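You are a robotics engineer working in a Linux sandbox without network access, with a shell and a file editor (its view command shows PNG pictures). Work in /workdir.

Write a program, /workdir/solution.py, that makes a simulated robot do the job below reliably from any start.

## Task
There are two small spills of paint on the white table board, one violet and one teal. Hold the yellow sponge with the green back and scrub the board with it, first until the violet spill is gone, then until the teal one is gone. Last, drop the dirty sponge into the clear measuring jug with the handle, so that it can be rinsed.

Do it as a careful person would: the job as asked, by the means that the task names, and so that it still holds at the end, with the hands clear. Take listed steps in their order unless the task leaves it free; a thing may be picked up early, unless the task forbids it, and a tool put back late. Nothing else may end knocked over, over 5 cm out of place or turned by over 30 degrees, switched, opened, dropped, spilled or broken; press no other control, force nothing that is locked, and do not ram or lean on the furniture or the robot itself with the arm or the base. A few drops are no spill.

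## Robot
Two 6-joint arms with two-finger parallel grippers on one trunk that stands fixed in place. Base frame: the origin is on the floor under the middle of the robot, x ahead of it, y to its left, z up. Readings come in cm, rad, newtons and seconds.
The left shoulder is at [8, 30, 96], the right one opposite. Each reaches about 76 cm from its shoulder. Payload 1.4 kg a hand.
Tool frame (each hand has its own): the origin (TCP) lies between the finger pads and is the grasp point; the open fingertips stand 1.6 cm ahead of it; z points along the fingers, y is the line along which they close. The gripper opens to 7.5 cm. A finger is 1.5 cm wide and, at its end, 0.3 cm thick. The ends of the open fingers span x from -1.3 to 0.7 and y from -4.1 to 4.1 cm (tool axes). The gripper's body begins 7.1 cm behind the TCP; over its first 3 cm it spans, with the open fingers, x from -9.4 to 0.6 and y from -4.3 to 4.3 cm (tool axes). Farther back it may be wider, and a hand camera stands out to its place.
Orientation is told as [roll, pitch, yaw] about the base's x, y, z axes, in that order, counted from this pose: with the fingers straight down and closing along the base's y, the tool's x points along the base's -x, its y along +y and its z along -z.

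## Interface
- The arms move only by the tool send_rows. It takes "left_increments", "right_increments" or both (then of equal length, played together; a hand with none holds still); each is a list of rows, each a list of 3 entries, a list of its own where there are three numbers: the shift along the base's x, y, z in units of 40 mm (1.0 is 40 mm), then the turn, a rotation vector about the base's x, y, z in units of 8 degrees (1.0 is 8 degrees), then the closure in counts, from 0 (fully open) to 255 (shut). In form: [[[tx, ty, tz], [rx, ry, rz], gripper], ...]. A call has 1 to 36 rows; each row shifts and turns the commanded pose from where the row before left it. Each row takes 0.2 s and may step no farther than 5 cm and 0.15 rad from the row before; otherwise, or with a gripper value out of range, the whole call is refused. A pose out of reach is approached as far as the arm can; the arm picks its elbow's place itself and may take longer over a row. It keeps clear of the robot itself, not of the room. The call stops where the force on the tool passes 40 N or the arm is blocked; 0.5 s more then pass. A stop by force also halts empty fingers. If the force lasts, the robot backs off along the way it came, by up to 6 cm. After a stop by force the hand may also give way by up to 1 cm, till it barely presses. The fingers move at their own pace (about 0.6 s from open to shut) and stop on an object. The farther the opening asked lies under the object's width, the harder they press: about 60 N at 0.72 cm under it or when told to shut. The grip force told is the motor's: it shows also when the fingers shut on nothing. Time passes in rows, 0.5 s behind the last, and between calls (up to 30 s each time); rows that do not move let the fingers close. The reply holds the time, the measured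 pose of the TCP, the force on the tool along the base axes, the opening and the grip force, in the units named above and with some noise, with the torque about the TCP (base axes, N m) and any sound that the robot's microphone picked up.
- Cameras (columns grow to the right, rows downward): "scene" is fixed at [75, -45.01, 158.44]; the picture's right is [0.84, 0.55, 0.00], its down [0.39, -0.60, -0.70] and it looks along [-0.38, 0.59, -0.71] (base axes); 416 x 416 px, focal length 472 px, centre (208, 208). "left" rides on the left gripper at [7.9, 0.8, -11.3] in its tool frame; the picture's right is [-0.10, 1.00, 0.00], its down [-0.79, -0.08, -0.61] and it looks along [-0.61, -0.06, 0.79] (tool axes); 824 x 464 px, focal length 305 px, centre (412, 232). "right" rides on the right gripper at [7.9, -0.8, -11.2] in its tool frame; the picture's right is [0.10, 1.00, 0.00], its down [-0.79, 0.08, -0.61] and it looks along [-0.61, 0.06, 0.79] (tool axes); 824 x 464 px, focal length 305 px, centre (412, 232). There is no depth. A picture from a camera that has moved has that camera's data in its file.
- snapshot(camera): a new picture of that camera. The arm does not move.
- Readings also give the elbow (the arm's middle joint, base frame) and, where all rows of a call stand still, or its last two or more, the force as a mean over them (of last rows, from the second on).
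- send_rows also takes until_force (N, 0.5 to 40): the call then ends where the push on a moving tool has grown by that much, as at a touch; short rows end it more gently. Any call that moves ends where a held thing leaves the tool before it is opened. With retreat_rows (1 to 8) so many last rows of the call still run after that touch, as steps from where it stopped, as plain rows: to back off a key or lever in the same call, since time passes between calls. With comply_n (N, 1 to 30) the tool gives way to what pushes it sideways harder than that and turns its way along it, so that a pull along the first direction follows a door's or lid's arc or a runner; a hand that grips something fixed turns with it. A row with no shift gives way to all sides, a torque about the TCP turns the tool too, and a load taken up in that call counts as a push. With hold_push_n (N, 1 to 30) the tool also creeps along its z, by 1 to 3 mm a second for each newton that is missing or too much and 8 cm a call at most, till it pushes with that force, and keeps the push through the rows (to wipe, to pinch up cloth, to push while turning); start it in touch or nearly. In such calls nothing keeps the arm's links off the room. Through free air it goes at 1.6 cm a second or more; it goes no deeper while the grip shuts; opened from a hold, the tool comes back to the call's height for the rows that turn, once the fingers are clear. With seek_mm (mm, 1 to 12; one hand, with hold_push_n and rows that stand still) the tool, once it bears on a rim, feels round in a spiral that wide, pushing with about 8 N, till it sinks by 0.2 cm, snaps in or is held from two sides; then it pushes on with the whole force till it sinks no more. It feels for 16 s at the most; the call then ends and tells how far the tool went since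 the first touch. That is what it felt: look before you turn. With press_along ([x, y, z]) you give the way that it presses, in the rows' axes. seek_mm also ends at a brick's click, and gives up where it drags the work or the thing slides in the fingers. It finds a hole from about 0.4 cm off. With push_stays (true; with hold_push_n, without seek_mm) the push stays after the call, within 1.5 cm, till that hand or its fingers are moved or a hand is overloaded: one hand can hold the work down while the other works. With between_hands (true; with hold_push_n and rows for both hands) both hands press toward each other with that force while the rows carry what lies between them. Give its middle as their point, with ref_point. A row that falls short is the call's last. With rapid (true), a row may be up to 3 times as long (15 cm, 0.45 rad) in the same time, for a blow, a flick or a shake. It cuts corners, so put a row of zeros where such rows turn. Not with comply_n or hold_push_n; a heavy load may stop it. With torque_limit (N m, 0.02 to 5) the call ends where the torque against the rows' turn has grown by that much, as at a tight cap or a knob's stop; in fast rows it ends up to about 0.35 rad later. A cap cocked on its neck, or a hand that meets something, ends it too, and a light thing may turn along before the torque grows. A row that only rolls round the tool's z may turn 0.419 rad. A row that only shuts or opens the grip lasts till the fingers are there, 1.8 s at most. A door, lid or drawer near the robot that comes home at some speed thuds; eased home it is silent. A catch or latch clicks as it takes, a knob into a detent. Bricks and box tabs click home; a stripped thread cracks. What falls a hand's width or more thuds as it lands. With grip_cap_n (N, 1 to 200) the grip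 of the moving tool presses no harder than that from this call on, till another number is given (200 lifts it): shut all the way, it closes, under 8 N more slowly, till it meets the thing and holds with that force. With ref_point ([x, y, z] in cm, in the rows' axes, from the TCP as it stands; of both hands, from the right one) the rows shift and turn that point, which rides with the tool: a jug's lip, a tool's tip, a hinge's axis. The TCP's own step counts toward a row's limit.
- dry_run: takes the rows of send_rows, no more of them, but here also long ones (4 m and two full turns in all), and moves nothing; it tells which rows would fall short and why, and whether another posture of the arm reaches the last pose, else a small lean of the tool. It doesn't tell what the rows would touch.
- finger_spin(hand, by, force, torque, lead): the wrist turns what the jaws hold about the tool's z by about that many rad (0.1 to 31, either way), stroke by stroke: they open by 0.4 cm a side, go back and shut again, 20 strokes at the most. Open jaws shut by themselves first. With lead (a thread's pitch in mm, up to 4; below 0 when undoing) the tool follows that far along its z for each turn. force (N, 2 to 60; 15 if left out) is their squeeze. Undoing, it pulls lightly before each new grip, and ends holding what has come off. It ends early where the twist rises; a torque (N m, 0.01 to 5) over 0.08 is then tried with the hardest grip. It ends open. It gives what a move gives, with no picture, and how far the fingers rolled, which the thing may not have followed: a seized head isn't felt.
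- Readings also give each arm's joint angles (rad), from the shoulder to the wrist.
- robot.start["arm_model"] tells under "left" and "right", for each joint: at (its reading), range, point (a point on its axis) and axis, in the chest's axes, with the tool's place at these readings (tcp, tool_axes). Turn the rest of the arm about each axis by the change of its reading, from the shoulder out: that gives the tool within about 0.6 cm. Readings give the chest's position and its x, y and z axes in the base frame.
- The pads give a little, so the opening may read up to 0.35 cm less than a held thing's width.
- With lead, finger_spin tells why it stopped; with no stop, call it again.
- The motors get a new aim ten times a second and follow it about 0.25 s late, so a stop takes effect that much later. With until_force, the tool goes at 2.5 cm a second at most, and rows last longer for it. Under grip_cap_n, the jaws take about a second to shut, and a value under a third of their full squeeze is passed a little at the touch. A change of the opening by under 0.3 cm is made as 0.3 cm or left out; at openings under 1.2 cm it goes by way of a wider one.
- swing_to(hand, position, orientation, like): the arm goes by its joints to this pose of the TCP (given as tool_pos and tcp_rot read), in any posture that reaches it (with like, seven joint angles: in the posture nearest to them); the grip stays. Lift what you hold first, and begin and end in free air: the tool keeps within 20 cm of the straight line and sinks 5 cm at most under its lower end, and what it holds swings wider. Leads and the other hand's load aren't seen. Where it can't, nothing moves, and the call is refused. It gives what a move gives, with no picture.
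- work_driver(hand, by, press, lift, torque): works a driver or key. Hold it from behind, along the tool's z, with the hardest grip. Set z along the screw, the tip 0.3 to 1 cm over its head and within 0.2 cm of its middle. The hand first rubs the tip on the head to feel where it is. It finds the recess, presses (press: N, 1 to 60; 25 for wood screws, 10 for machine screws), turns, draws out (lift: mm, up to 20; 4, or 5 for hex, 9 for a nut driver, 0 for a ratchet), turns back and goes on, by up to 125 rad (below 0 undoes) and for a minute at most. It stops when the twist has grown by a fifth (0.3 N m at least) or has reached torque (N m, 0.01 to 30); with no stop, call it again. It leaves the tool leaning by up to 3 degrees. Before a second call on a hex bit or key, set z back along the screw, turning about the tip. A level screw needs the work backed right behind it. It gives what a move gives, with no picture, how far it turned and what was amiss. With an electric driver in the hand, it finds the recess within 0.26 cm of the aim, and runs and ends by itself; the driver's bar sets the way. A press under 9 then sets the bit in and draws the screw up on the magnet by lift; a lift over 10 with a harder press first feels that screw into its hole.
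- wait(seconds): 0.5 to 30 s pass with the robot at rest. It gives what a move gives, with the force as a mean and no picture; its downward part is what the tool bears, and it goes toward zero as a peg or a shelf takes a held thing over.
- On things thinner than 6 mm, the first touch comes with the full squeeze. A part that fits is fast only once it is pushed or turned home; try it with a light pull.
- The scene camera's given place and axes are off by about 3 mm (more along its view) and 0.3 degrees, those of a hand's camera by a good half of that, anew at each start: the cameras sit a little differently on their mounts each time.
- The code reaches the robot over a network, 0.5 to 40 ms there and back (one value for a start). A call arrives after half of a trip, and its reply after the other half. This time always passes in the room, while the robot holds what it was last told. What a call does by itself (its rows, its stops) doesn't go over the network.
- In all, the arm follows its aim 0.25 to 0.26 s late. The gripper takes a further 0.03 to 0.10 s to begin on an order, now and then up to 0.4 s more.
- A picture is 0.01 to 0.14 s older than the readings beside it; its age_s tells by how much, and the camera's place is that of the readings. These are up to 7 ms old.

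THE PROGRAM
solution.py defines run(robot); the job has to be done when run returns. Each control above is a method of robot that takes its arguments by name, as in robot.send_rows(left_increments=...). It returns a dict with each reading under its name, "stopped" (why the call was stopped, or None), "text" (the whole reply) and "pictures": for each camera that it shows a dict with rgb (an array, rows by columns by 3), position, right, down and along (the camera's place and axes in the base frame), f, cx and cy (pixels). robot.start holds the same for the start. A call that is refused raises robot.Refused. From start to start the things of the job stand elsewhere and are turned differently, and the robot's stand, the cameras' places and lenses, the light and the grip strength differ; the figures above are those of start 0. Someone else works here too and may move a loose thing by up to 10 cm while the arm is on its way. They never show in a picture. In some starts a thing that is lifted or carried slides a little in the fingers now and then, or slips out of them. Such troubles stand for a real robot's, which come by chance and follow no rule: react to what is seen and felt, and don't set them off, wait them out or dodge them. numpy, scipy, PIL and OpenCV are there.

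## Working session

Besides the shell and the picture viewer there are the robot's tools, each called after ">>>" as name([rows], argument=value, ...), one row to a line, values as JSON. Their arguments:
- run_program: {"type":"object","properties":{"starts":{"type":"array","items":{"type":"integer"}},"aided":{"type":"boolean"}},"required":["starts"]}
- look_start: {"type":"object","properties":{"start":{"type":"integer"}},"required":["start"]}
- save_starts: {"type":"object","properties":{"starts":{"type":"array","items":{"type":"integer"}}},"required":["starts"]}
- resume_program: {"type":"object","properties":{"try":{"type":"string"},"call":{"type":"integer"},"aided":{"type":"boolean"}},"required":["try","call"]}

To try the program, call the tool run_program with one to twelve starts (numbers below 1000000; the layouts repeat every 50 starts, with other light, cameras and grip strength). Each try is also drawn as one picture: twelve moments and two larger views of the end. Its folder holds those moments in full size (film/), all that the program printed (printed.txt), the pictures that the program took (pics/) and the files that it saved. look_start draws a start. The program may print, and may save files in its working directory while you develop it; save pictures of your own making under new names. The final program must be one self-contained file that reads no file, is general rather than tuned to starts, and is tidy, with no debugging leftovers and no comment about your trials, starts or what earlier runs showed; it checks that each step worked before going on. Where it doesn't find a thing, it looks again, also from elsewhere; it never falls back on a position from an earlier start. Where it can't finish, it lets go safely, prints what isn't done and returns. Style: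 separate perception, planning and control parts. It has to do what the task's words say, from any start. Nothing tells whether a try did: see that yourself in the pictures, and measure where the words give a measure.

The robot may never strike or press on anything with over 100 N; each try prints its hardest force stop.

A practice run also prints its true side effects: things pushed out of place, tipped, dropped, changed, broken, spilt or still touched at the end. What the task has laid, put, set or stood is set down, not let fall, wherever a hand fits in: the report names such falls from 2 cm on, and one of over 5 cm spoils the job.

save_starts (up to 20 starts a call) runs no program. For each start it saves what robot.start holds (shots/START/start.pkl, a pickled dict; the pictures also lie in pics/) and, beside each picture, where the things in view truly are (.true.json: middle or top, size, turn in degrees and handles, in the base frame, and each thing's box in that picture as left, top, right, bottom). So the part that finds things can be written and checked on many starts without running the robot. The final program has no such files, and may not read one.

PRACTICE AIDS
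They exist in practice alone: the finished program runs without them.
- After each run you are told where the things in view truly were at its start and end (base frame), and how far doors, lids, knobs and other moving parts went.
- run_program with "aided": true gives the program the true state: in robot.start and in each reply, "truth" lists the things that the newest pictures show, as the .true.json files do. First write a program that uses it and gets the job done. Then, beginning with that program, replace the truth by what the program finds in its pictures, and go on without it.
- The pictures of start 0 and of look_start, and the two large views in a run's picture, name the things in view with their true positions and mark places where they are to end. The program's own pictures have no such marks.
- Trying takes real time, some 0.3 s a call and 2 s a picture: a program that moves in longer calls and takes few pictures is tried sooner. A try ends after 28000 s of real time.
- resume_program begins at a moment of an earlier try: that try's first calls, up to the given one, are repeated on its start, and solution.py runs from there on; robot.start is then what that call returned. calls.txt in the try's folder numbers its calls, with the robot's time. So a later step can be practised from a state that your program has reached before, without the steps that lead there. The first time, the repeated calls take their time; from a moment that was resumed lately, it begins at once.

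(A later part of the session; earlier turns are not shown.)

View /workdir/tmp/a.png

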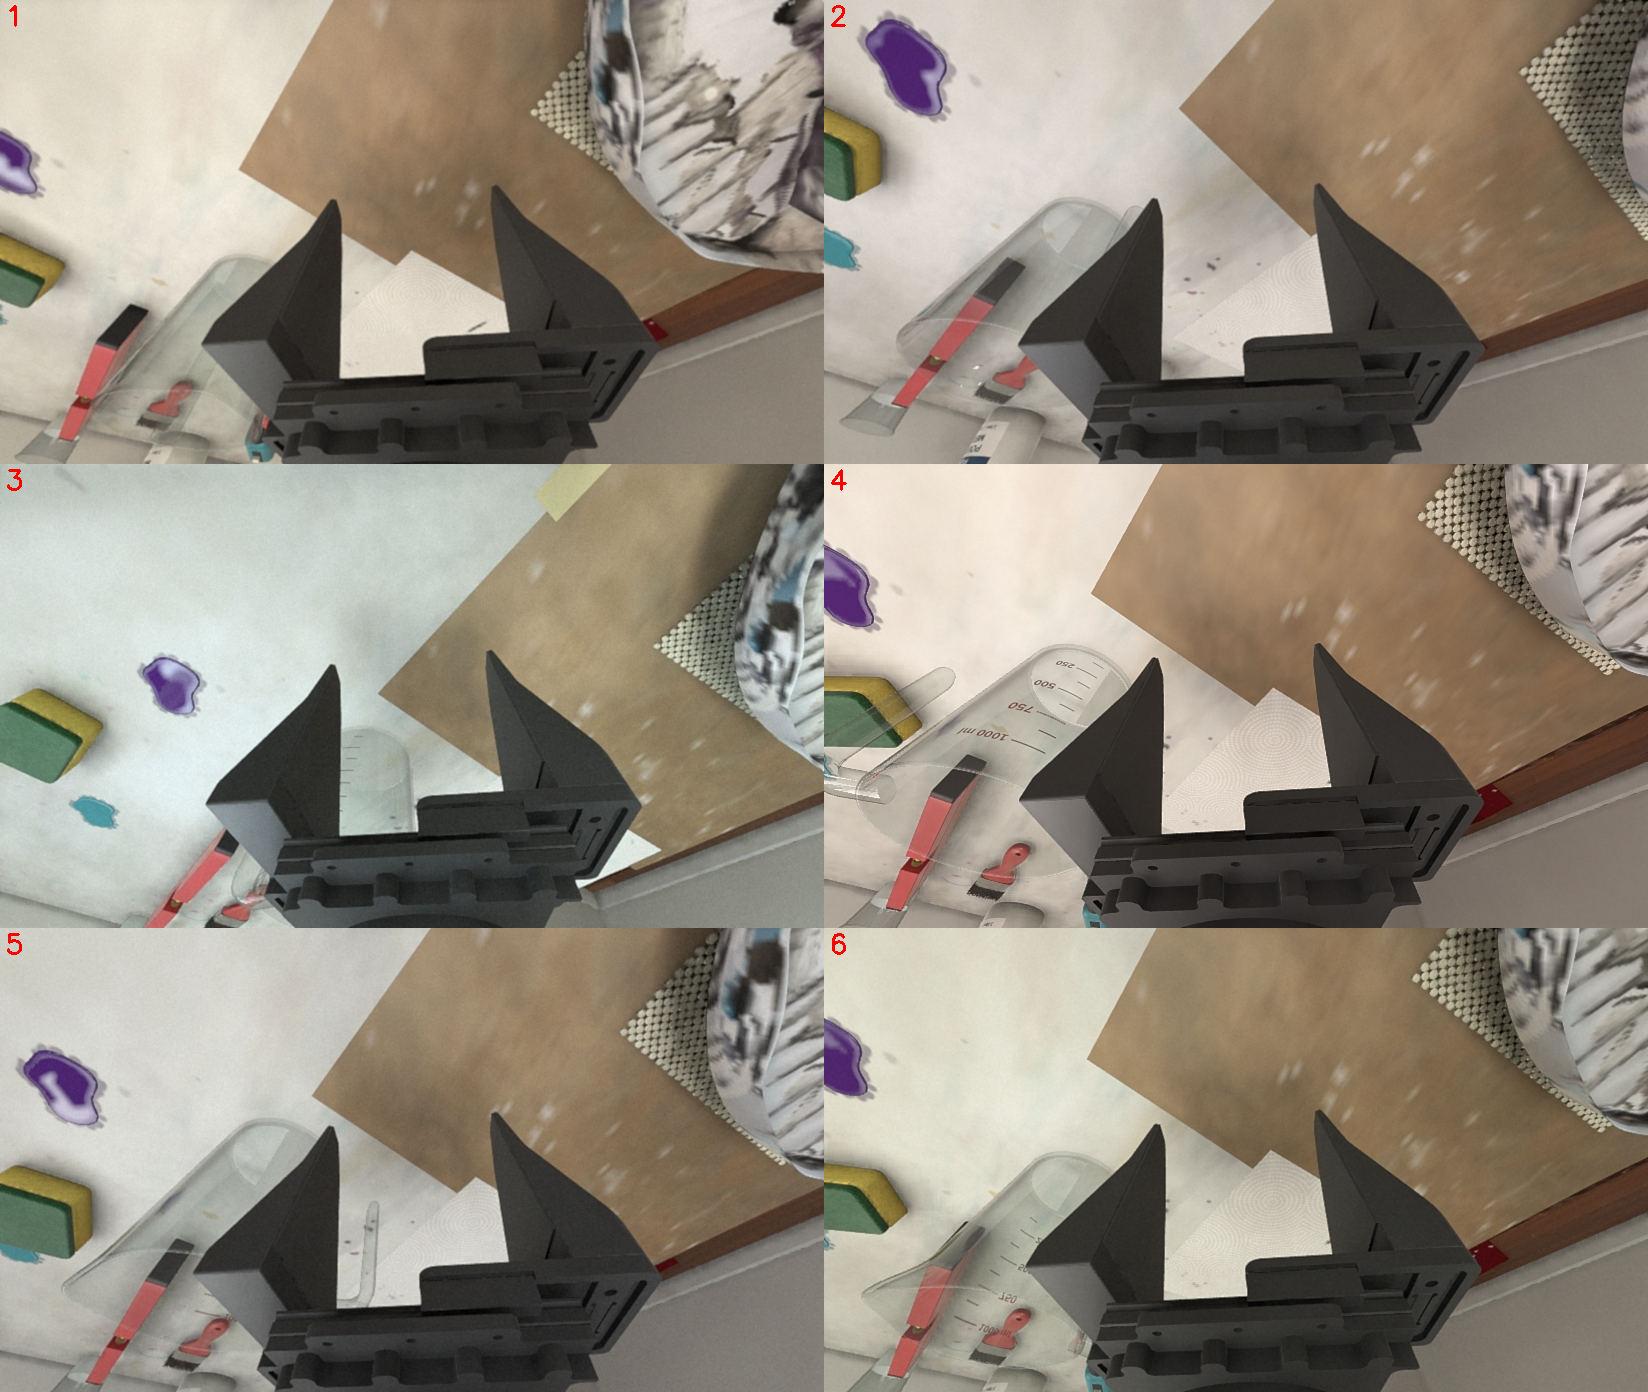

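View /workdir/tmp/b.png

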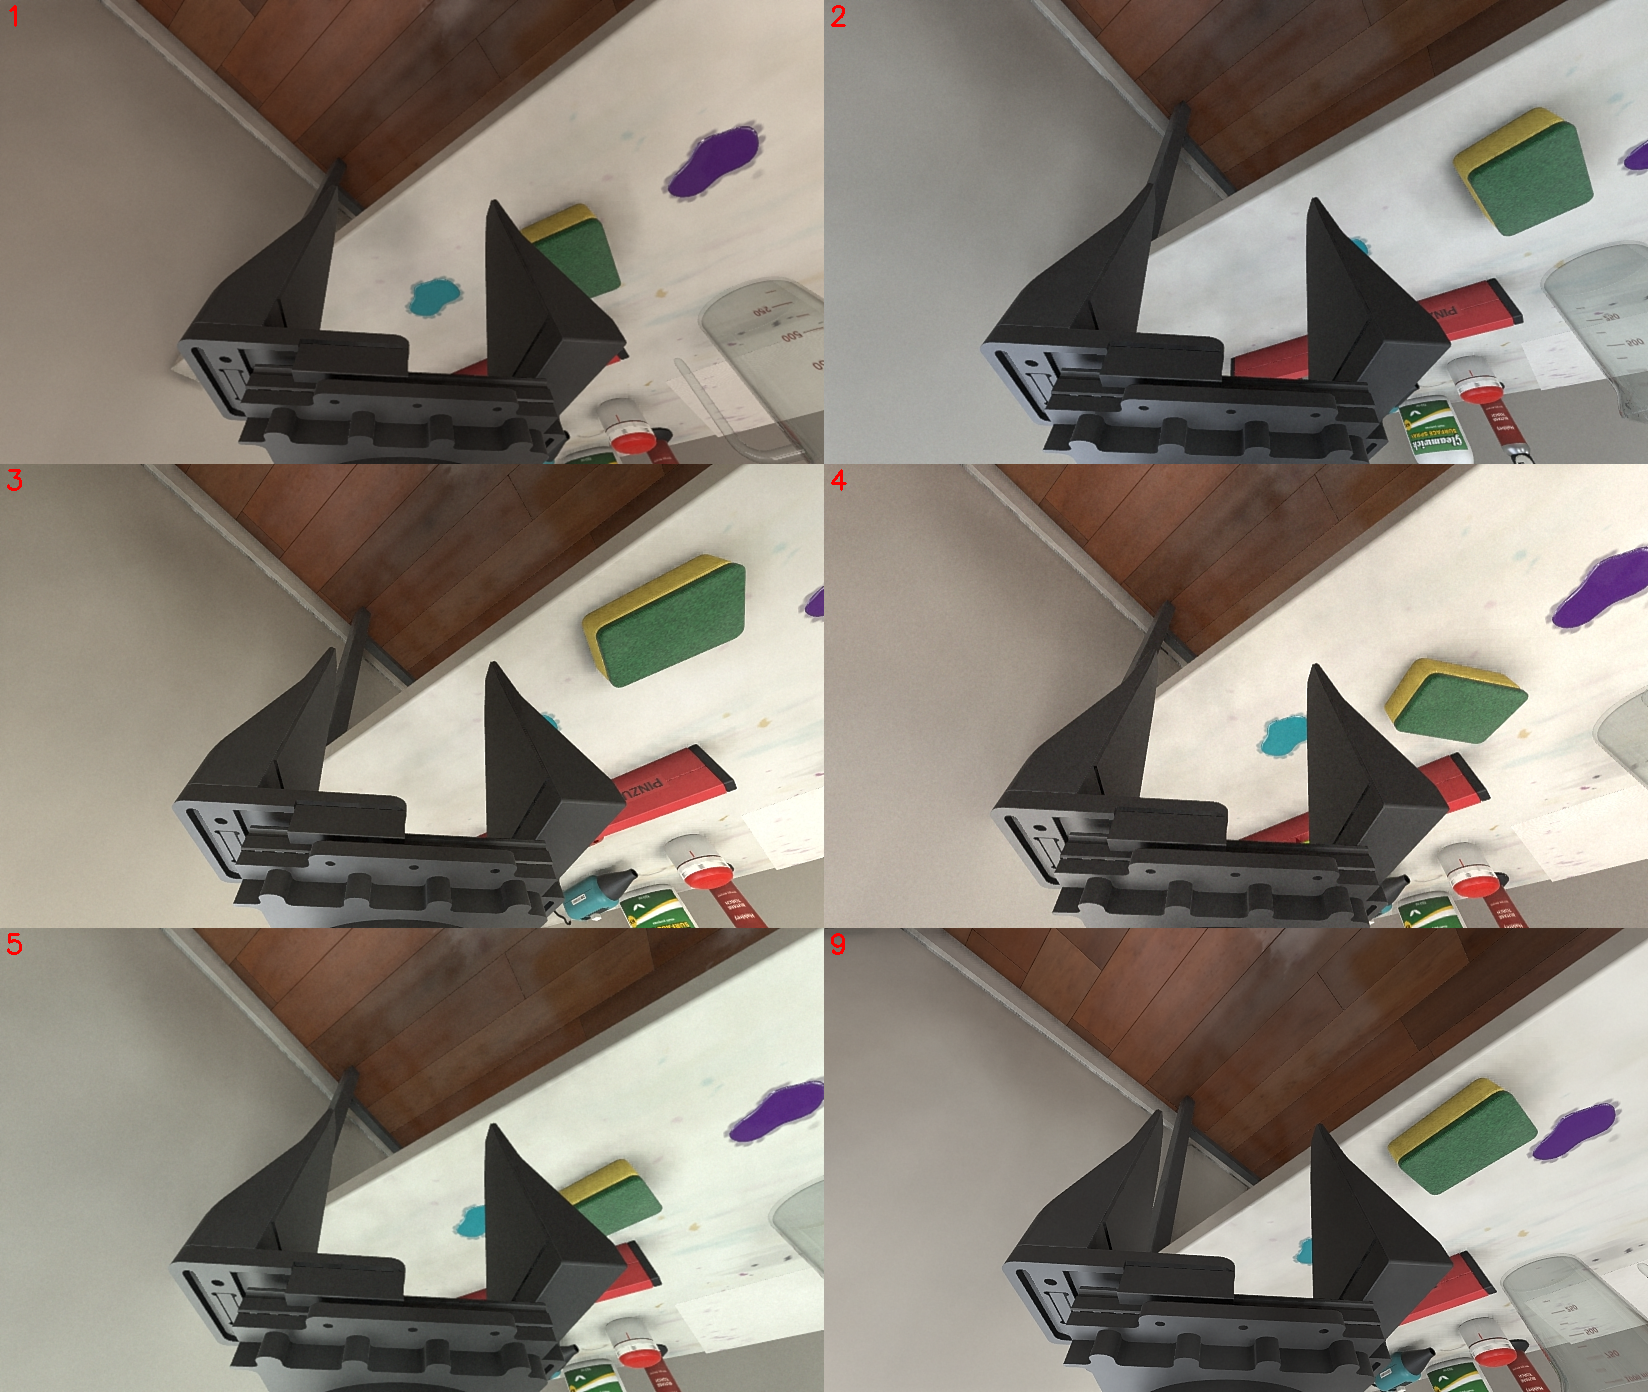

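```bash
cd /workdir; cat > devlib.py <<'E'
import json,pickle,numpy as np,cv2
def load(s): return pickle.load(open(f'/workdir/shots/{s}/start.pkl','rb'))
def truth(s):
    th={}
    for c in ['scene','left','right']:
        for t in json.load(open(f'/workdir/shots/{s}/pics/000_{c}.true.json'))['things']:
            th.setdefault(t['name'],t)
    return th
def proj(p,P):
    d=np.asarray(P,float)-p['position']
    z=d@p['along']
    return np.stack([p['cx']+p['f']*(d@p['right'])/z,p['cy']+p['f']*(d@p['down'])/z],-1)
def back(p,uv,z):
    uv=np.asarray(uv,float)
    r=p['along']+((uv[...,0:1]-p['cx'])*p['right']+(uv[...,1:2]-p['cy'])*p['down'])/p['f']
    return p['position']+r*((z-p['position'][2])/r[...,2:3])
def jug_axis(t):
    a=np.radians(t['yaw']); return np.array(t['centre'][:2])-1.45*np.array([np.cos(a),np.sin(a)]),a
def ortho(p,z=76.0,x0=20,x1=90,y0=-45,y1=45,res=0.2):
    X,Y=np.meshgrid(np.arange(x1,x0,-res),np.arange(y1,y0,-res),indexing='ij')
    uv=proj(p,np.stack([X,Y,np.full_like(X,z)],-1)).astype(np.float32)
    return cv2.remap(p['rgb'],uv[...,0]-.5,uv[...,1]-.5,cv2.INTER_LINEAR),X,Y
def loadpic(path):
    p=json.load(open(path+'.json'))
    p={k:(np.array(v) if isinstance(v,list) else v) for k,v in p.items()}
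    p['rgb']=cv2.imread(path+'.png')[:,:,::-1].copy()
    return p
E
python3 - <<'E'
from devlib import *
for s in range(20):
    d=load(s); p=d['pictures']['scene']; th=truth(s)
    o,X,Y=ortho(p)
    f=o.astype(float)+5
    r,g,b=f[...,0],f[...,1],f[...,2]
    out=[]
    for m in [(b>g*1.3)&(r>g*1.12)&(b>r*1.1)&(b>60),(g>r*1.3)&(b>r*1.3)&(b>g*.9)&(g>90)]:
        m=m&(X+Y>25)&(X+Y<65)&(X<75)
        n,l,st,c=cv2.connectedComponentsWithStats(cv2.morphologyEx(m.astype(np.uint8),cv2.MORPH_CLOSE,np.ones((9,9))))
        if n<2: out.append(None);continue
        k=1+np.argmax(st[1:,4]); x0,y0,w,h,a=st[k]
        out.append(np.array([X[y0+h//2,0],Y[0,x0+w//2],h*.2,w*.2]).round(1))
    j,a=jug_axis(th['measuring jug']); c=np.array(th['sponge']['corners'])[:,:2]
    e=[c[1]-c[0],c[2]-c[1]]; e=max(e,key=np.linalg.norm); ya=(np.degrees(np.arctan2(e[1],e[0]))+90)%180-90
    R=np.array([6,-30]);L=np.array([6,30]); sp=np.array(th['sponge']['centre'][:2])
    ds=lambda q:'%.0f/%.0f'%(np.linalg.norm(q[:2]-R),np.linalg.norm(q[:2]-L)) if q is not None else '-'
    print(s,'V',out[0],ds(out[0]),'T',out[1],ds(out[1]),'S',sp,round(ya),ds(sp),'J',j.round(1),ds(j), 'VJ %.1f'%np.linalg.norm(out[0][:2]-j) if out[0] is not None else '')
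ims=[]
for s in [0,3,4,5]:
    d=load(s); th=truth(s); row=[]
    for c in ['left','right']:
        p=d['pictures'][c]; im=p['rgb'][:,:,::-1].copy()
        C=np.array(th['sponge']['corners']); C[:,2]=79.2
        cv2.polylines(im,[proj(p,C).astype(np.int32)],True,(0,0,255),1)
        j,a=jug_axis(th['measuring jug']); t=np.linspace(0,6.28,60)
        for rr,z in [(6,90.5),(4.9,76)]:
            cv2.polylines(im,[proj(p,np.c_[j[0]+rr*np.cos(t),j[1]+rr*np.sin(t),z+0*t]).astype(np.int32)],True,(255,0,0),1)
        row.append(im)
    ims.append(np.hstack(row))
cv2.imwrite('tmp/a.png',np.vstack(ims[:3]))
E
```

```text
0 V [40.6  9.8  6.2  5.4] 53/40 T [ 57.6 -10.2   3.8   3. ] 55/65 S [ 45.1 -10.6] -26 44/56 J [54.1 21. ] 70/49 VJ 17.6
1 V [41.6 -4.   5.6  4.8] 44/49 T [ 60.  -25.    6.2   5.2] 54/77 S [ 50.3 -13.9] 37 47/62 J [57.  10.7] 65/54 VJ 21.3
2 V [36.8  5.8  6.2  5.4] 47/39 T [ 54.6 -15.4   5.6   5.6] 51/67 S [41.6 -5.7] 55 43/50 J [52.3 14.5] 64/49 VJ 17.8
3 V [37.   6.2  6.2  5.6] 48/39 T [ 55.4 -15.    6.4   5.6] 52/67 S [40.9 -9.7] -53 40/53 J [47.7 22.9] 67/42 VJ 19.8
4 V [36.6 -0.6  5.6  5.4] 42/43 T [ 54.6 -22.    6.4   5.6] 49/71 S [47.6 -8.8] 84 47/57 J [47.9 14.2] 61/45 VJ 18.6
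5 V None - T [ 58.2 -19.    6.6   5.6] 53/72 S [52.5 -8.6] -36 51/60 J [49.1 17.2] 64/45 
6 V [37.  -1.   5.8  5.2] 42/44 T [ 55.4 -22.2   6.4   5.4] 50/72 S [ 49.4 -11.5] 74 47/60 J [52.2 12.2] 63/49 VJ 20.1
7 V [42.8  8.6  0.4  0.2] 53/43 T [ 62.4 -15.    6.6   5.8] 58/72 S [ 49.7 -16.2] -55 46/64 J [56.4 13.8] 67/53 VJ 14.5
8 V [43.6 -1.6  6.   5.2] 47/49 T [ 62.  -22.8   6.4   5.6] 56/77 S [ 49.4 -19.6] 23 45/66 J [56.4 11.7] 65/54 VJ 18.5
9 V [47.   2.   6.2  5.4] 52/50 T [ 65.4 -19.    6.4   5.4] 60/77 S [ 47.2 -10.3] -39 46/58 J [71.9 14.6] 80/68 VJ 27.9
10 V [40.   9.2  6.6  5.4] 52/40 T [ 58.4 -12.2   6.6   5.8] 55/67 S [ 45.  -10.1] 29 44/56 J [56.7 20.5] 72/52 VJ 20.2
11 V [48.6  0.6  0.4  0.4] 52/52 T [ 64.8 -18.2   6.2   5.4] 60/76 S [ 50.  -12.4] -20 47/61 J [56.5 15.4] 68/53 VJ 16.7
12 V [40.8 10.   6.2  5. ] 53/40 T [ 59.2 -11.2   6.6   5.6] 56/67 S [37.5 -3.5] 42 41/46 J [52.6 23. ] 71/47 VJ 17.6
13 V [36.2  5.6  6.2  5.4] 47/39 T [ 53.4 -15.6   3.8   5.2] 50/66 S [45.6 -8.6] -67 45/55 J [51.3 21.4] 69/46 VJ 21.9
14 V [36.2  6.6  6.   5. ] 47/38 T [ 54.4 -14.8   6.4   5.6] 51/66 S [47.7 -3.7] 80 49/54 J [62.1 15.3] 72/58 VJ 27.3
15 V [36.6  5.6  5.4  4.6] 47/39 T [ 55.6 -15.8   6.2   5.4] 52/68 S [46.8 -8.1] 19 46/56 J [56.4 20. ] 71/51 VJ 24.5
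16 V [37.8  6.2  5.8  5.2] 48/40 T [ 56.2 -15.    6.2   5.4] 52/67 S [51.1 -2.8] -62 53/56 J [48.5 18.5] 64/44 VJ 16.3
17 V [45.2 -2.2  5.   3.8] 48/51 T [ 62.8 -22.4   6.4   5.6] 57/77 S [ 47.5 -16.5] -87 44/62 J [59.4 18.1] 72/55 VJ 24.8
18 V [44.   6.4  6.2  5.4] 53/45 T [ 63.6 -14.4   4.2   4.2] 60/73 S [54.1  0.9] 31 57/56 J [58.  18.8] 71/53 VJ 18.7
19 V [40.4  2.6  6.2  5.4] 47/44 T [ 58.  -18.8   5.2   5.6] 53/71 S [ 46.5 -11.7] -51 44/58 J [61.8 16.9] 73/57 VJ 25.7
```

View /workdir/tmp/a.png

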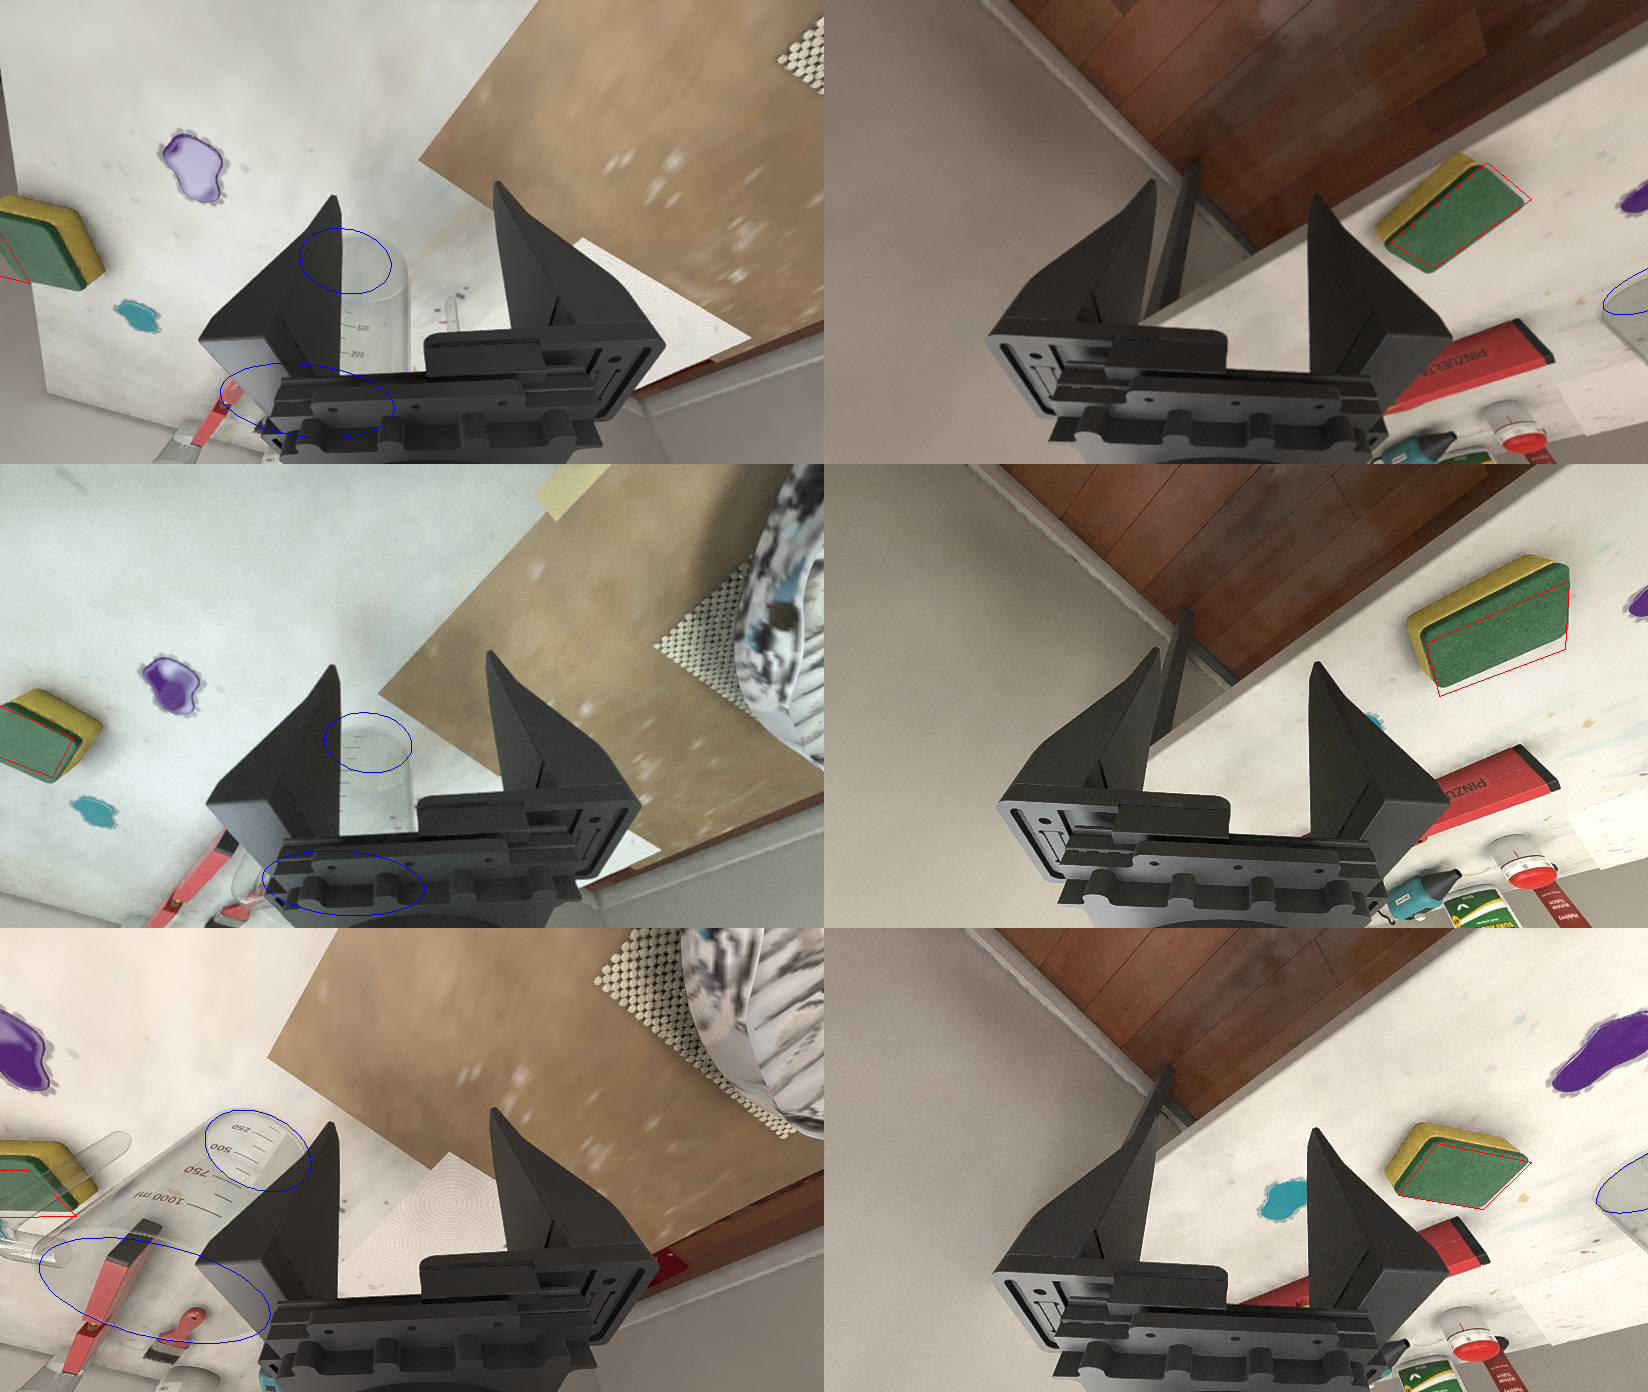

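```bash
cd /workdir; cat > exp_base.py <<'E'
import numpy as np, cv2
from scipy.spatial.transform import Rotation as Rot
R0=np.diag([-1.,1,-1])
def rot(yaw,tilt,lean=0): return Rot.from_euler('xyz',[lean,-tilt,yaw]).as_matrix()@R0
def proj(p,P):
    d=np.asarray(P,float)-p['position']; z=d@p['along']
    return np.stack([p['cx']+p['f']*(d@p['right'])/z,p['cy']+p['f']*(d@p['down'])/z],-1)
class Arm:
    def __init__(s,robot,side,state):
        s.robot=robot; s.side=side; s.st=state; s.grip=0
    @property
    def r(s): return s.st['r']
    @property
    def pos(s): return np.array(s.r[s.side+'_tool_pos'])
    @property
    def R(s): return Rot.from_euler('xyz',s.r[s.side+'_tcp_rot']).as_matrix()@R0
    def show(s,tag):
        r=s.r;k=s.side
        print(tag,'t',r['t'],'pos',r[k+'_tool_pos'],'rot',np.degrees(r[k+'_tcp_rot']).round(1),'F',r[k+'_force'],'T',r[k+'_torque'],'op',r[k+'_opening'],r[k+'_finger_force'],'q',r[k+'_joint angles'],'stop',r['stopped'],list(r.get('pictures',{})))
    def send(s,steps,tag='',**kw):
        rows=[[list(map(float,np.array(d)/4)),list(map(float,np.degrees(w)/8)),s.grip] for d,w in steps]
        s.st['r']=s.robot.send_rows(**{s.side+'_increments':rows},**kw)
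        s.show(tag)
        return s.r
    def move(s,pos,R,v=2.5,tag='',**kw):
        d=np.array(pos)-s.pos; w=Rot.from_matrix(R@s.R.T).as_rotvec()
        n=int(max(1,np.ceil(max(np.linalg.norm(d)/v,np.linalg.norm(w)/0.12))))
        return s.send([(d/n,w/n)]*n,tag+' want %s'%np.round(pos,2),**kw)
def true(r,name):
    for t in r.get('truth',[]):
        if t['name']==name: return t
Z=np.zeros(3)
E
cat exp_base.py > solution.py; cat >> solution.py <<'E'
def run(robot):
    st={'r':robot.start}
    print(type(robot.start['truth']))
    A=Arm(robot,'right',st)
    sp=true(robot.start,'sponge'); c=np.array(sp['corners'])[:,:2]
    e=max([c[1]-c[0],c[2]-c[1]],key=np.linalg.norm); ya=np.arctan2(e[1],e[0])
    rad=np.arctan2(sp['centre'][1]+30,sp['centre'][0]-6)
    ya=(ya-rad+np.pi/2)%np.pi-np.pi/2+rad
    th=np.radians(35)
    R=rot(ya,th); g=np.array([*sp['centre'][:2],78.4])
    A.move(g+[0,0,12],R,tag='high'); print(A.r['text'])
    A.move(g+[0,0,12],R,tag='high2')
    r=robot.snapshot(camera='right'); print(r.keys()); print(r['text']); robot.snapshot(camera='scene')
    A.move(g+[0,0,4],R,tag='pre')
    A.move(g+[0,0,4],R,tag='pre2')
    robot.snapshot(camera='right')
    A.move(g,R,v=1,tag='down')
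    A.move(g,R,v=1,tag='down2')
    robot.snapshot(camera='right'); robot.snapshot(camera='scene')
    A.grip=255
    A.send([(Z,Z)]*4,'close')
    r=robot.snapshot(camera='right'); print(true(r,'sponge'))
    A.move(g+[0,0,6],R,tag='lift')
    r=robot.snapshot(camera='right'); print(true(r,'sponge'))
    V=np.array([36.8,5.8]); R=rot(np.arctan2(V[1]+30,V[0]-6),th)
    A.move([*V,84],R,tag='overV')
    A.move([*V,80.5],R,tag='overV')
    A.send([(Z,Z)]*3,'still')
    for i in range(8):
        A.send([([0,0,-.5],Z),(Z,Z),(Z,Z),(Z,Z)],'press')
        if A.r['right_force'][2]>14: break
    r=robot.snapshot(camera='right'); print(true(r,'sponge')); robot.snapshot(camera='scene')
    u=-R[:,0].copy(); u[2]=0; u/=np.linalg.norm(u)
    for k in range(3):
        A.send(([(u*1.0,Z)]*2+[(-u*1.0,Z)]*4+[(u*1.0,Z)]*2)*2,'scrub'); print(A.r['text'][-300:])
        p=A.pos
        A.send([([0,0,2],Z)]*4+[(-u*2.5,Z)]*4,'up')
        r=robot.snapshot(camera='right'); print(true(r,'sponge')); robot.snapshot(camera='scene')
        if k<2: A.send([(u*2.5,Z)]*4+[([0,0,-1],Z)]*8,'down')
E
```

```text
(no output)
```

>>> run_program(starts=[2], aided=true)

```text
start 2: the program ran to its end; ended at 54 s after 42 calls; force stops 0; side effects: sponge is still touched; picture: runs/002_start2/film.png
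truly, at the start (base frame, cm): sponge middle [41.6, -5.7, 77.6]; measuring jug middle [51.4, 15.7, 83.2], turned 127.0 degrees; paper towel middle [68.8, 41.1, 76.0], its own corners [[49.1, 39.6, 76.1], [70.3, 21.4, 76.0], [88.4, 42.7, 76.0], [67.2, 60.8, 76.1]], 100% lying open; spirit level middle [70.4, -8.8, 78.6], turned -45.0 degrees; cream grip mat middle [30.3, 68.5, 76.2], turned -35.0 degrees; wet bloom painting middle [31.5, 70.6, 83.6], turned -70.0 degrees; dial middle [78.5, 17.7, 80.8], turned to 0.0 degrees (shut 0.0, open 355.0); paint tray middle [26.5, 69.0, 81.1], turned to 0.0 degrees (shut 0.0, open 360.0); timer middle [78.5, 17.7, 77.7], turned -45.0 degrees
truly, at the end (base frame, cm): sponge middle [30.0, -1.8, 81.7]; measuring jug middle [51.4, 15.7, 83.2], turned 127.0 degrees; paper towel middle [68.8, 41.1, 76.0], its own corners [[49.1, 39.6, 76.1], [70.3, 21.4, 76.0], [88.4, 42.7, 76.0], [67.2, 60.8, 76.1]], 100% lying open; cream grip mat middle [30.3, 68.5, 76.2], turned -35.0 degrees; wet bloom painting middle [31.5, 70.6, 83.6], turned -70.0 degrees; dial middle [78.5, 17.7, 80.8], turned to 0.0 degrees (shut 0.0, open 355.0); paint tray middle [26.5, 69.0, 81.1], turned to 0.0 degrees (shut 0.0, open 360.0); spirit level middle [70.4, -8.8, 78.6], turned -45.0 degrees; timer middle [78.5, 17.7, 77.7], turned -45.0 degrees; turntable middle [26.4, 68.7, 77.9], turned -45.0 degrees
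truly, parts that move: dial turns from 0 (shut) to 355 (open) degrees: 0 at the start, 0 to 0 on the way, 0 at the end; paint tray turns from 0 (shut) to 360 (open) degrees: 0 at the start, 0 to 0 on the way, 0 at the end
, 116.49]
right joints allow a turn about the tool's z of: [2.094, -2.094]
chest position: [0.01, 0.0, 95.99]
chest axes: [[1.0, 0.0, 0.0001], [0.0, 1.0, 0.0], [-0.0001, 0.0, 1.0]]
up t 36.2 pos [30.58, -1.71, 83.82] rot [ -0.5 -34.1  49.7] F [4.5, 3.4, -2.6] T [0.04, 0.01, 0.09] op 0.07 47.1 q [0.859, 0.222, 0.0, 2.253, 0.072, 1.574, -0.009] stop None []
{'name': 'sponge', 'centre': [30.0, -1.9, 81.5], 'corners': [[31.5, 3.3, 82.1], [24.5, -1.8, 81.0], [28.2, -7.1, 80.9], [35.4, -1.9, 82.2]], 'top_z': 84.5}
down t 39.2 pos [37.57, 7.27, 78.0] rot [ -0.1 -37.7  49.4] F [-2.1, -0.8, 7.1] T [-0.04, 0.01, -0.1] op 0.07 46.2 q [0.869, 0.688, 0.0, 1.848, -0.052, 1.578, 0.007] stop None []
scrub t 43.0 pos [37.87, 7.39, 77.97] rot [ -0.2 -38.8  49.5] F [-3.5, -4.1, 4.5] T [0.05, -0.11, -0.03] op 0.07 46.0 q [0.867, 0.689, 0.0, 1.857, -0.082, 1.578, 0.003] stop None []
right_finger_force: 46.0
right_joint angles: [0.867, 0.689, 0.0, 1.857, -0.082, 1.578, 0.003]
right_elbow: [18.2, -15.71, 116.41]
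right joints allow a turn about the tool's z of: [2.094, -2.094]
chest position: [0.01, 0.0, 95.99]
chest axes: [[1.0, 0.0, 0.0001], [0.0, 1.0, 0.0], [-0.0001, 0.0, 1.0]]
up t 45.1 pos [30.4, -1.64, 83.95] rot [ -0.5 -34.   49.7] F [3.7, 3.2, -1.1] T [-0.08, 0.07, 0.04] op 0.07 46.9 q [0.864, 0.216, 0.0, 2.253, 0.077, 1.576, -0.003] stop None []
{'name': 'sponge', 'centre': [29.8, -1.8, 81.6], 'corners': [[31.3, 3.4, 82.2], [24.2, -1.7, 81.1], [28.0, -7.0, 81.0], [35.2, -1.9, 82.3]], 'top_z': 84.6}
down t 48.1 pos [37.59, 7.1, 78.02] rot [ -0.2 -37.3  49.3] F [-2.8, -0.7, 5.5] T [-0.08, 0.0, -0.05] op 0.07 46.4 q [0.867, 0.686, 0.0, 1.845, -0.04, 1.58, 0.005] stop None []
scrub t 51.9 pos [37.83, 7.21, 78.05] rot [ -0.4 -38.7  49.4] F [-4.1, -4.6, 5.0] T [0.08, -0.1, -0.01] op 0.07 46.7 q [0.866, 0.684, 0.0, 1.862, -0.08, 1.581, 0.003] stop None []
7
right_finger_force: 46.7
right_joint angles: [0.866, 0.684, 0.0, 1.862, -0.08, 1.581, 0.003]
right_elbow: [18.1, -15.79, 116.5]
right joints allow a turn about the tool's z of: [2.094, -2.094]
chest position: [0.01, 0.0, 95.99]
chest axes: [[1.0, 0.0, 0.0001], [0.0, 1.0, 0.0], [-0.0001, 0.0, 1.0]]
up t 54.0 pos [30.63, -1.54, 83.96] rot [ -0.5 -34.1  49.8] F [5.1, 4.5, -1.3] T [-0.03, 0.09, 0.13] op 0.07 46.9 q [0.86, 0.223, 0.0, 2.244, 0.079, 1.574, -0.007] stop None []
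{'name': 'sponge', 'centre': [30.0, -1.8, 81.7], 'corners': [[31.5, 3.5, 82.2], [24.5, -1.6, 81.1], [28.3, -7.0, 81.0], [35.5, -1.8, 82.3]], 'top_z': 84.6}
```

```bash
cd /workdir; ls runs/ runs/002_start2 runs/002_start2/pics runs/002_start2/film; grep -v '^left_\|^right_\|^chest\|^right joints' runs/002_start2/printed.txt | cut -c1-330 | head -70; sed -n 1,32p runs/002_start2/printed.txt | cut -c1-200
```

```text
runs/:
002_start2

runs/002_start2:
calls.txt
film
film.png
pics
printed.txt
solution.py

runs/002_start2/film:
00_0s.png
01_4s.png
02_14s.png
03_20s.png
04_25s.png
05_30s.png
06_36s.png
07_36s.png
08_43s.png
09_45s.png
10_54s.png
11_54s.png

runs/002_start2/pics:
000_left.json
000_left.png
000_right.json
000_right.png
000_scene.json
000_scene.png
003_right.json
003_right.png
004_scene.json
004_scene.png
007_right.json
007_right.png
010_right.json
010_right.png
011_scene.json
011_scene.png
014_right.json
014_right.png
016_right.json
016_right.png
031_right.json
031_right.png
032_scene.json
032_scene.png
036_right.json
036_right.png
037_scene.json
037_scene.png
042_right.json
042_right.png
043_scene.json
043_scene.png
048_right.json
048_right.png
049_scene.json
049_scene.png
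<class 'list'>
high want [41.6 -5.7 90.4] t 2.8 pos [41.64, -5.79, 90.59] rot [  0.  -35.   54.5] F [2.7, 1.5, 1.3] T [-0.08, 0.06, -0.06] op 7.5 0.1 q [0.541, 0.298, 0.0, 1.847, 0.426, 1.34, -0.342] stop None []
t: 2.8
high2 want [41.6 -5.7 90.4] t 3.5 pos [41.61, -5.76, 90.53] rot [ -0.1 -34.9  55.1] F [-1.3, -1.8, -0.1] T [-0.04, 0.06, -0.06] op 7.5 0.0 q [0.543, 0.3, 0.0, 1.847, 0.426, 1.337, -0.351] stop None []
dict_keys(['stopped', 'text', 'taken', 'truth', 'pictures'])
taken
pre want [41.6 -5.7 82.4] t 4.9 pos [41.85, -5.61, 82.58] rot [ -0.4 -35.3  55.3] F [-0.4, -1.1, 2.0] T [-0.1, 0.08, -0.06] op 7.5 0.1 q [0.543, 0.447, 0.0, 1.997, 0.124, 1.339, -0.351] stop None []
pre2 want [41.6 -5.7 82.4] t 5.7 pos [41.6, -5.71, 82.31] rot [ -0.1 -35.1  55.2] F [-0.1, 0.2, 2.1] T [-0.04, 0.06, -0.04] op 7.5 0.1 q [0.543, 0.447, 0.0, 2.009, 0.115, 1.335, -0.351] stop None []
down want [41.6 -5.7 78.4] t 7.0 pos [41.87, -5.48, 78.77] rot [ -0.3 -35.7  55.5] F [-0.6, -1.0, 3.0] T [-0.01, 0.04, -0.07] op 7.5 0.0 q [0.543, 0.543, 0.0, 2.04, -0.021, 1.332, -0.353] stop None []
down2 want [41.6 -5.7 78.4] t 7.8 pos [41.75, -5.54, 78.54] rot [ -0.2 -35.5  55.4] F [-0.3, -0.1, 2.3] T [-0.06, 0.03, 0.03] op 7.5 0.1 q [0.543, 0.546, 0.0, 2.046, -0.028, 1.333, -0.351] stop None []
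close t 14.0 pos [41.69, -5.08, 78.66] rot [  0.4 -36.4  55.6] F [-1.3, -0.7, 3.8] T [0.02, -0.12, -0.03] op 0.65 6.5 q [0.548, 0.546, 0.0, 2.046, -0.04, 1.318, -0.347] stop None []
{'name': 'sponge', 'centre': [41.8, -5.7, 77.7], 'corners': [[46.8, -4.0, 77.9], [41.9, -0.2, 76.6], [36.5, -7.2, 76.7], [41.4, -11.0, 78.9]], 'top_z': 79.5}
lift want [41.6 -5.7 84.4] t 15.7 pos [40.64, -6.47, 82.75] rot [  1.3 -32.   54.1] F [-0.8, -0.8, -3.0] T [0.05, 0.0, 0.01] op 0.07 47.2 q [0.541, 0.428, 0.0, 1.991, 0.209, 1.34, -0.349] stop None []
{'name': 'sponge', 'centre': [40.6, -7.2, 80.5], 'corners': [[41.6, -1.8, 80.8], [35.1, -7.6, 80.0], [39.3, -12.5, 80.2], [46.0, -6.6, 81.1]], 'top_z': 83.3}
overV want [36.8  5.8 84. ] t 17.5 pos [36.92, 5.58, 85.03] rot [ -0.3 -36.1  49.5] F [-3.7, -4.3, -0.3] T [0.07, -0.04, 0.04] op 0.07 46.5 q [0.857, 0.492, 0.0, 1.824, 0.195, 1.573, -0.005] stop None []
overV want [36.8  5.8 80.5] t 18.4 pos [37.38, 6.17, 80.74] rot [ -0.6 -35.4  49.5] F [-1.9, -2.4, 3.5] T [-0.09, 0.02, -0.04] op 0.07 47.0 q [0.86, 0.609, 0.0, 1.827, 0.089, 1.58, -0.002] stop None []
still t 19.6 pos [37.28, 6.23, 80.73] rot [ -0.6 -35.3  49.5] F [-0.1, -0.1, 2.0] T [-0.02, 0.03, 0.02] op 0.07 47.0 q [0.862, 0.609, 0.0, 1.827, 0.089, 1.58, -0.002] stop None []
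press t 20.9 pos [37.3, 6.26, 80.29] rot [ -0.6 -35.4  49.6] F [-0.4, -0.8, 1.6] T [-0.03, 0.05, -0.01] op 0.07 46.6 q [0.862, 0.62, 0.0, 1.831, 0.073, 1.58, -0.002] stop None []
press t 22.2 pos [37.35, 6.38, 79.88] rot [ -0.6 -35.6  49.5] F [-0.9, -1.2, 2.1] T [-0.05, 0.0, 0.03] op 0.07 46.5 q [0.862, 0.632, 0.0, 1.833, 0.058, 1.581, -0.002] stop None []
press t 23.6 pos [37.4, 6.39, 79.41] rot [ -0.6 -35.6  49.5] F [0.5, 0.4, 2.2] T [-0.07, 0.0, 0.03] op 0.07 47.1 q [0.862, 0.644, 0.0, 1.834, 0.042, 1.581, -0.002] stop None []
press t 24.9 pos [37.43, 6.43, 78.98] rot [ -0.6 -35.7  49.5] F [0.3, -0.2, 1.2] T [-0.06, 0.06, 0.03] op 0.07 46.6 q [0.862, 0.654, 0.0, 1.838, 0.026, 1.581, 0.0] stop None []
press t 26.3 pos [37.52, 6.49, 78.63] rot [ -0.6 -36.1  49.4] F [-2.3, -2.1, 3.7] T [-0.07, -0.01, -0.01] op 0.07 46.5 q [0.862, 0.663, 0.0, 1.843, 0.005, 1.581, -0.002] stop None []
press t 27.6 pos [37.64, 6.62, 78.48] rot [ -0.6 -36.4  49.4] F [-0.9, -0.8, 4.2] T [-0.07, -0.04, -0.04] op 0.07 47.0 q [0.862, 0.67, 0.0, 1.843, -0.007, 1.58, 0.0] stop None []
press t 28.9 pos [37.71, 6.75, 78.3] rot [ -0.5 -36.9  49.4] F [-0.5, 0.7, 5.1] T [-0.06, -0.02, -0.07] op 0.07 46.7 q [0.862, 0.675, 0.0, 1.847, -0.024, 1.58, 0.0] stop None []
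press t 30.3 pos [37.86, 7.0, 77.98] rot [ -0.5 -37.6  49.5] F [-0.9, -1.7, 5.8] T [-0.01, -0.04, -0.05] op 0.07 47.0 q [0.862, 0.688, 0.0, 1.847, -0.049, 1.578, 0.0] stop None []
{'name': 'sponge', 'centre': [37.0, 6.2, 77.8], 'corners': [[39.1, 11.1, 78.6], [31.5, 6.2, 76.6], [34.7, 1.1, 77.3], [42.4, 5.8, 76.5]], 'top_z': 80.0}
scrub t 34.1 pos [37.86, 7.18, 77.99] rot [ -0.6 -38.7  49.6] F [-3.6, -5.9, 4.9] T [0.07, -0.12, 0.03] op 0.07 47.2 q [0.866, 0.684, 0.0, 1.864, -0.082, 1.58, 0.0] stop None []
7
up t 36.2 pos [30.58, -1.71, 83.82] rot [ -0.5 -34.1  49.7] F [4.5, 3.4, -2.6] T [0.04, 0.01, 0.09] op 0.07 47.1 q [0.859, 0.222, 0.0, 2.253, 0.072, 1.574, -0.009] stop None []
{'name': 'sponge', 'centre': [30.0, -1.9, 81.5], 'corners': [[31.5, 3.3, 82.1], [24.5, -1.8, 81.0], [28.2, -7.1, 80.9], [35.4, -1.9, 82.2]], 'top_z': 84.5}
down t 39.2 pos [37.57, 7.27, 78.0] rot [ -0.1 -37.7  49.4] F [-2.1, -0.8, 7.1] T [-0.04, 0.01, -0.1] op 0.07 46.2 q [0.869, 0.688, 0.0, 1.848, -0.052, 1.578, 0.007] stop None []
scrub t 43.0 pos [37.87, 7.39, 77.97] rot [ -0.2 -38.8  49.5] F [-3.5, -4.1, 4.5] T [0.05, -0.11, -0.03] op 0.07 46.0 q [0.867, 0.689, 0.0, 1.857, -0.082, 1.578, 0.003] stop None []
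up t 45.1 pos [30.4, -1.64, 83.95] rot [ -0.5 -34.   49.7] F [3.7, 3.2, -1.1] T [-0.08, 0.07, 0.04] op 0.07 46.9 q [0.864, 0.216, 0.0, 2.253, 0.077, 1.576, -0.003] stop None []
{'name': 'sponge', 'centre': [29.8, -1.8, 81.6], 'corners': [[31.3, 3.4, 82.2], [24.2, -1.7, 81.1], [28.0, -7.0, 81.0], [35.2, -1.9, 82.3]], 'top_z': 84.6}
down t 48.1 pos [37.59, 7.1, 78.02] rot [ -0.2 -37.3  49.3] F [-2.8, -0.7, 5.5] T [-0.08, 0.0, -0.05] op 0.07 46.4 q [0.867, 0.686, 0.0, 1.845, -0.04, 1.58, 0.005] stop None []
scrub t 51.9 pos [37.83, 7.21, 78.05] rot [ -0.4 -38.7  49.4] F [-4.1, -4.6, 5.0] T [0.08, -0.1, -0.01] op 0.07 46.7 q [0.866, 0.684, 0.0, 1.862, -0.08, 1.581, 0.003] stop None []
7
up t 54.0 pos [30.63, -1.54, 83.96] rot [ -0.5 -34.1  49.8] F [5.1, 4.5, -1.3] T [-0.03, 0.09, 0.13] op 0.07 46.9 q [0.86, 0.223, 0.0, 2.244, 0.079, 1.574, -0.007] stop None []
{'name': 'sponge', 'centre': [30.0, -1.8, 81.7], 'corners': [[31.5, 3.5, 82.2], [24.5, -1.6, 81.1], [28.3, -7.0, 81.0], [35.5, -1.8, 82.3]], 'top_z': 84.6}
<class 'list'>
high want [41.6 -5.7 90.4] t 2.8 pos [41.64, -5.79, 90.59] rot [  0.  -35.   54.5] F [2.7, 1.5, 1.3] T [-0.08, 0.06, -0.06] op 7.5 0.1 q [0.541, 0.298, 0.0, 1.847, 0.426, 1.34, -0.342] stop None []
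t: 2.8
left_tool_pos: [39.7, 30.37, 89.24]
left_tcp_rot: [0.002, 0.0, 0.003]
left_force: [0.2, 0.9, -0.3]
left_torque: [-0.04, -0.02, 0.0]
left_opening: 7.5
left_finger_force: 0.0
left_joint angles: [-0.009, 0.459, 0.0, 1.607, 1.075, 1.573, -0.005]
left_elbow: [19.69, 30.1, 119.69]
right_tool_pos: [41.64, -5.79, 90.59]
right_tcp_rot: [0.0, -0.611, 0.951]
right_force: [2.7, 1.5, 1.3]
right_torque: [-0.08, 0.06, -0.06]
right_opening: 7.5
right_finger_force: 0.1
right_joint angles: [0.541, 0.298, 0.0, 1.847, 0.426, 1.34, -0.342]
right_elbow: [14.3, -25.01, 121.2]
right joints allow a turn about the tool's z of: [2.443, -1.745]
chest position: [0.02, 0.0, 95.99]
chest axes: [[1.0, 0.0, 0.0], [0.0, 1.0, 0.0], [0.0, 0.0, 1.0]]
high2 want [41.6 -5.7 90.4] t 3.5 pos [41.61, -5.76, 90.53] rot [ -0.1 -34.9  55.1] F [-1.3, -1.8, -0.1] T [-0.04, 0.06, -0.06] op 7.5 0.0 q [0.543, 0.3, 0.0, 1.847, 0.426, 1.337, -0.351] stop None []
dict_keys(['stopped', 'text', 'taken', 'truth', 'pictures'])
taken
pre want [41.6 -5.7 82.4] t 4.9 pos [41.85, -5.61, 82.58] rot [ -0.4 -35.3  55.3] F [-0.4, -1.1, 2.0] T [-0.1, 0.08, -0.06] op 7.5 0.1 q [0.543, 0.447, 0.0, 1.997, 0.124, 1.339, -0.351] stop None []
pre2 want [41.6 -5.7 82.4] t 5.7 pos [41.6, -5.71, 82.31] rot [ -0.1 -35.1  55.2] F [-0.1, 0.2, 2.1] T [-0.04, 0.06, -0.04] op 7.5 0.1 q [0.543, 0.447, 0.0, 2.009, 0.115, 1.335, -0.351] stop None []
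down want [41.6 -5.7 78.4] t 7.0 pos [41.87, -5.48, 78.77] rot [ -0.3 -35.7  55.5] F [-0.6, -1.0, 3.0] T [-0.01, 0.04, -0.07] op 7.5 0.0 q [0.543, 0.543, 0.0, 2.04, -0.021, 1.332, -0.353] stop None []
down2 want [41.6 -5.7 78.4] t 7.8 pos [41.75, -5.54, 78.54] rot [ -0.2 -35.5  55.4] F [-0.3, -0.1, 2.3] T [-0.06, 0.03, 0.03] op 7.5 0.1 q [0.543, 0.546, 0.0, 2.046, -0.028, 1.333, -0.351] stop None [
close t 14.0 pos [41.69, -5.08, 78.66] rot [  0.4 -36.4  55.6] F [-1.3, -0.7, 3.8] T [0.02, -0.12, -0.03] op 0.65 6.5 q [0.548, 0.546, 0.0, 2.046, -0.04, 1.318, -0.347] stop None []
{'name': 'sponge', 'centre': [41.8, -5.7, 77.7], 'corners': [[46.8, -4.0, 77.9], [41.9, -0.2, 76.6], [36.5, -7.2, 76.7], [41.4, -11.0, 78.9]], 'top_z': 79.5}
lift want [41.6 -5.7 84.4] t 15.7 pos [40.64, -6.47, 82.75] rot [  1.3 -32.   54.1] F [-0.8, -0.8, -3.0] T [0.05, 0.0, 0.01] op 0.07 47.2 q [0.541, 0.428, 0.0, 1.991, 0.209, 1.34, -0.349] stop None []
```

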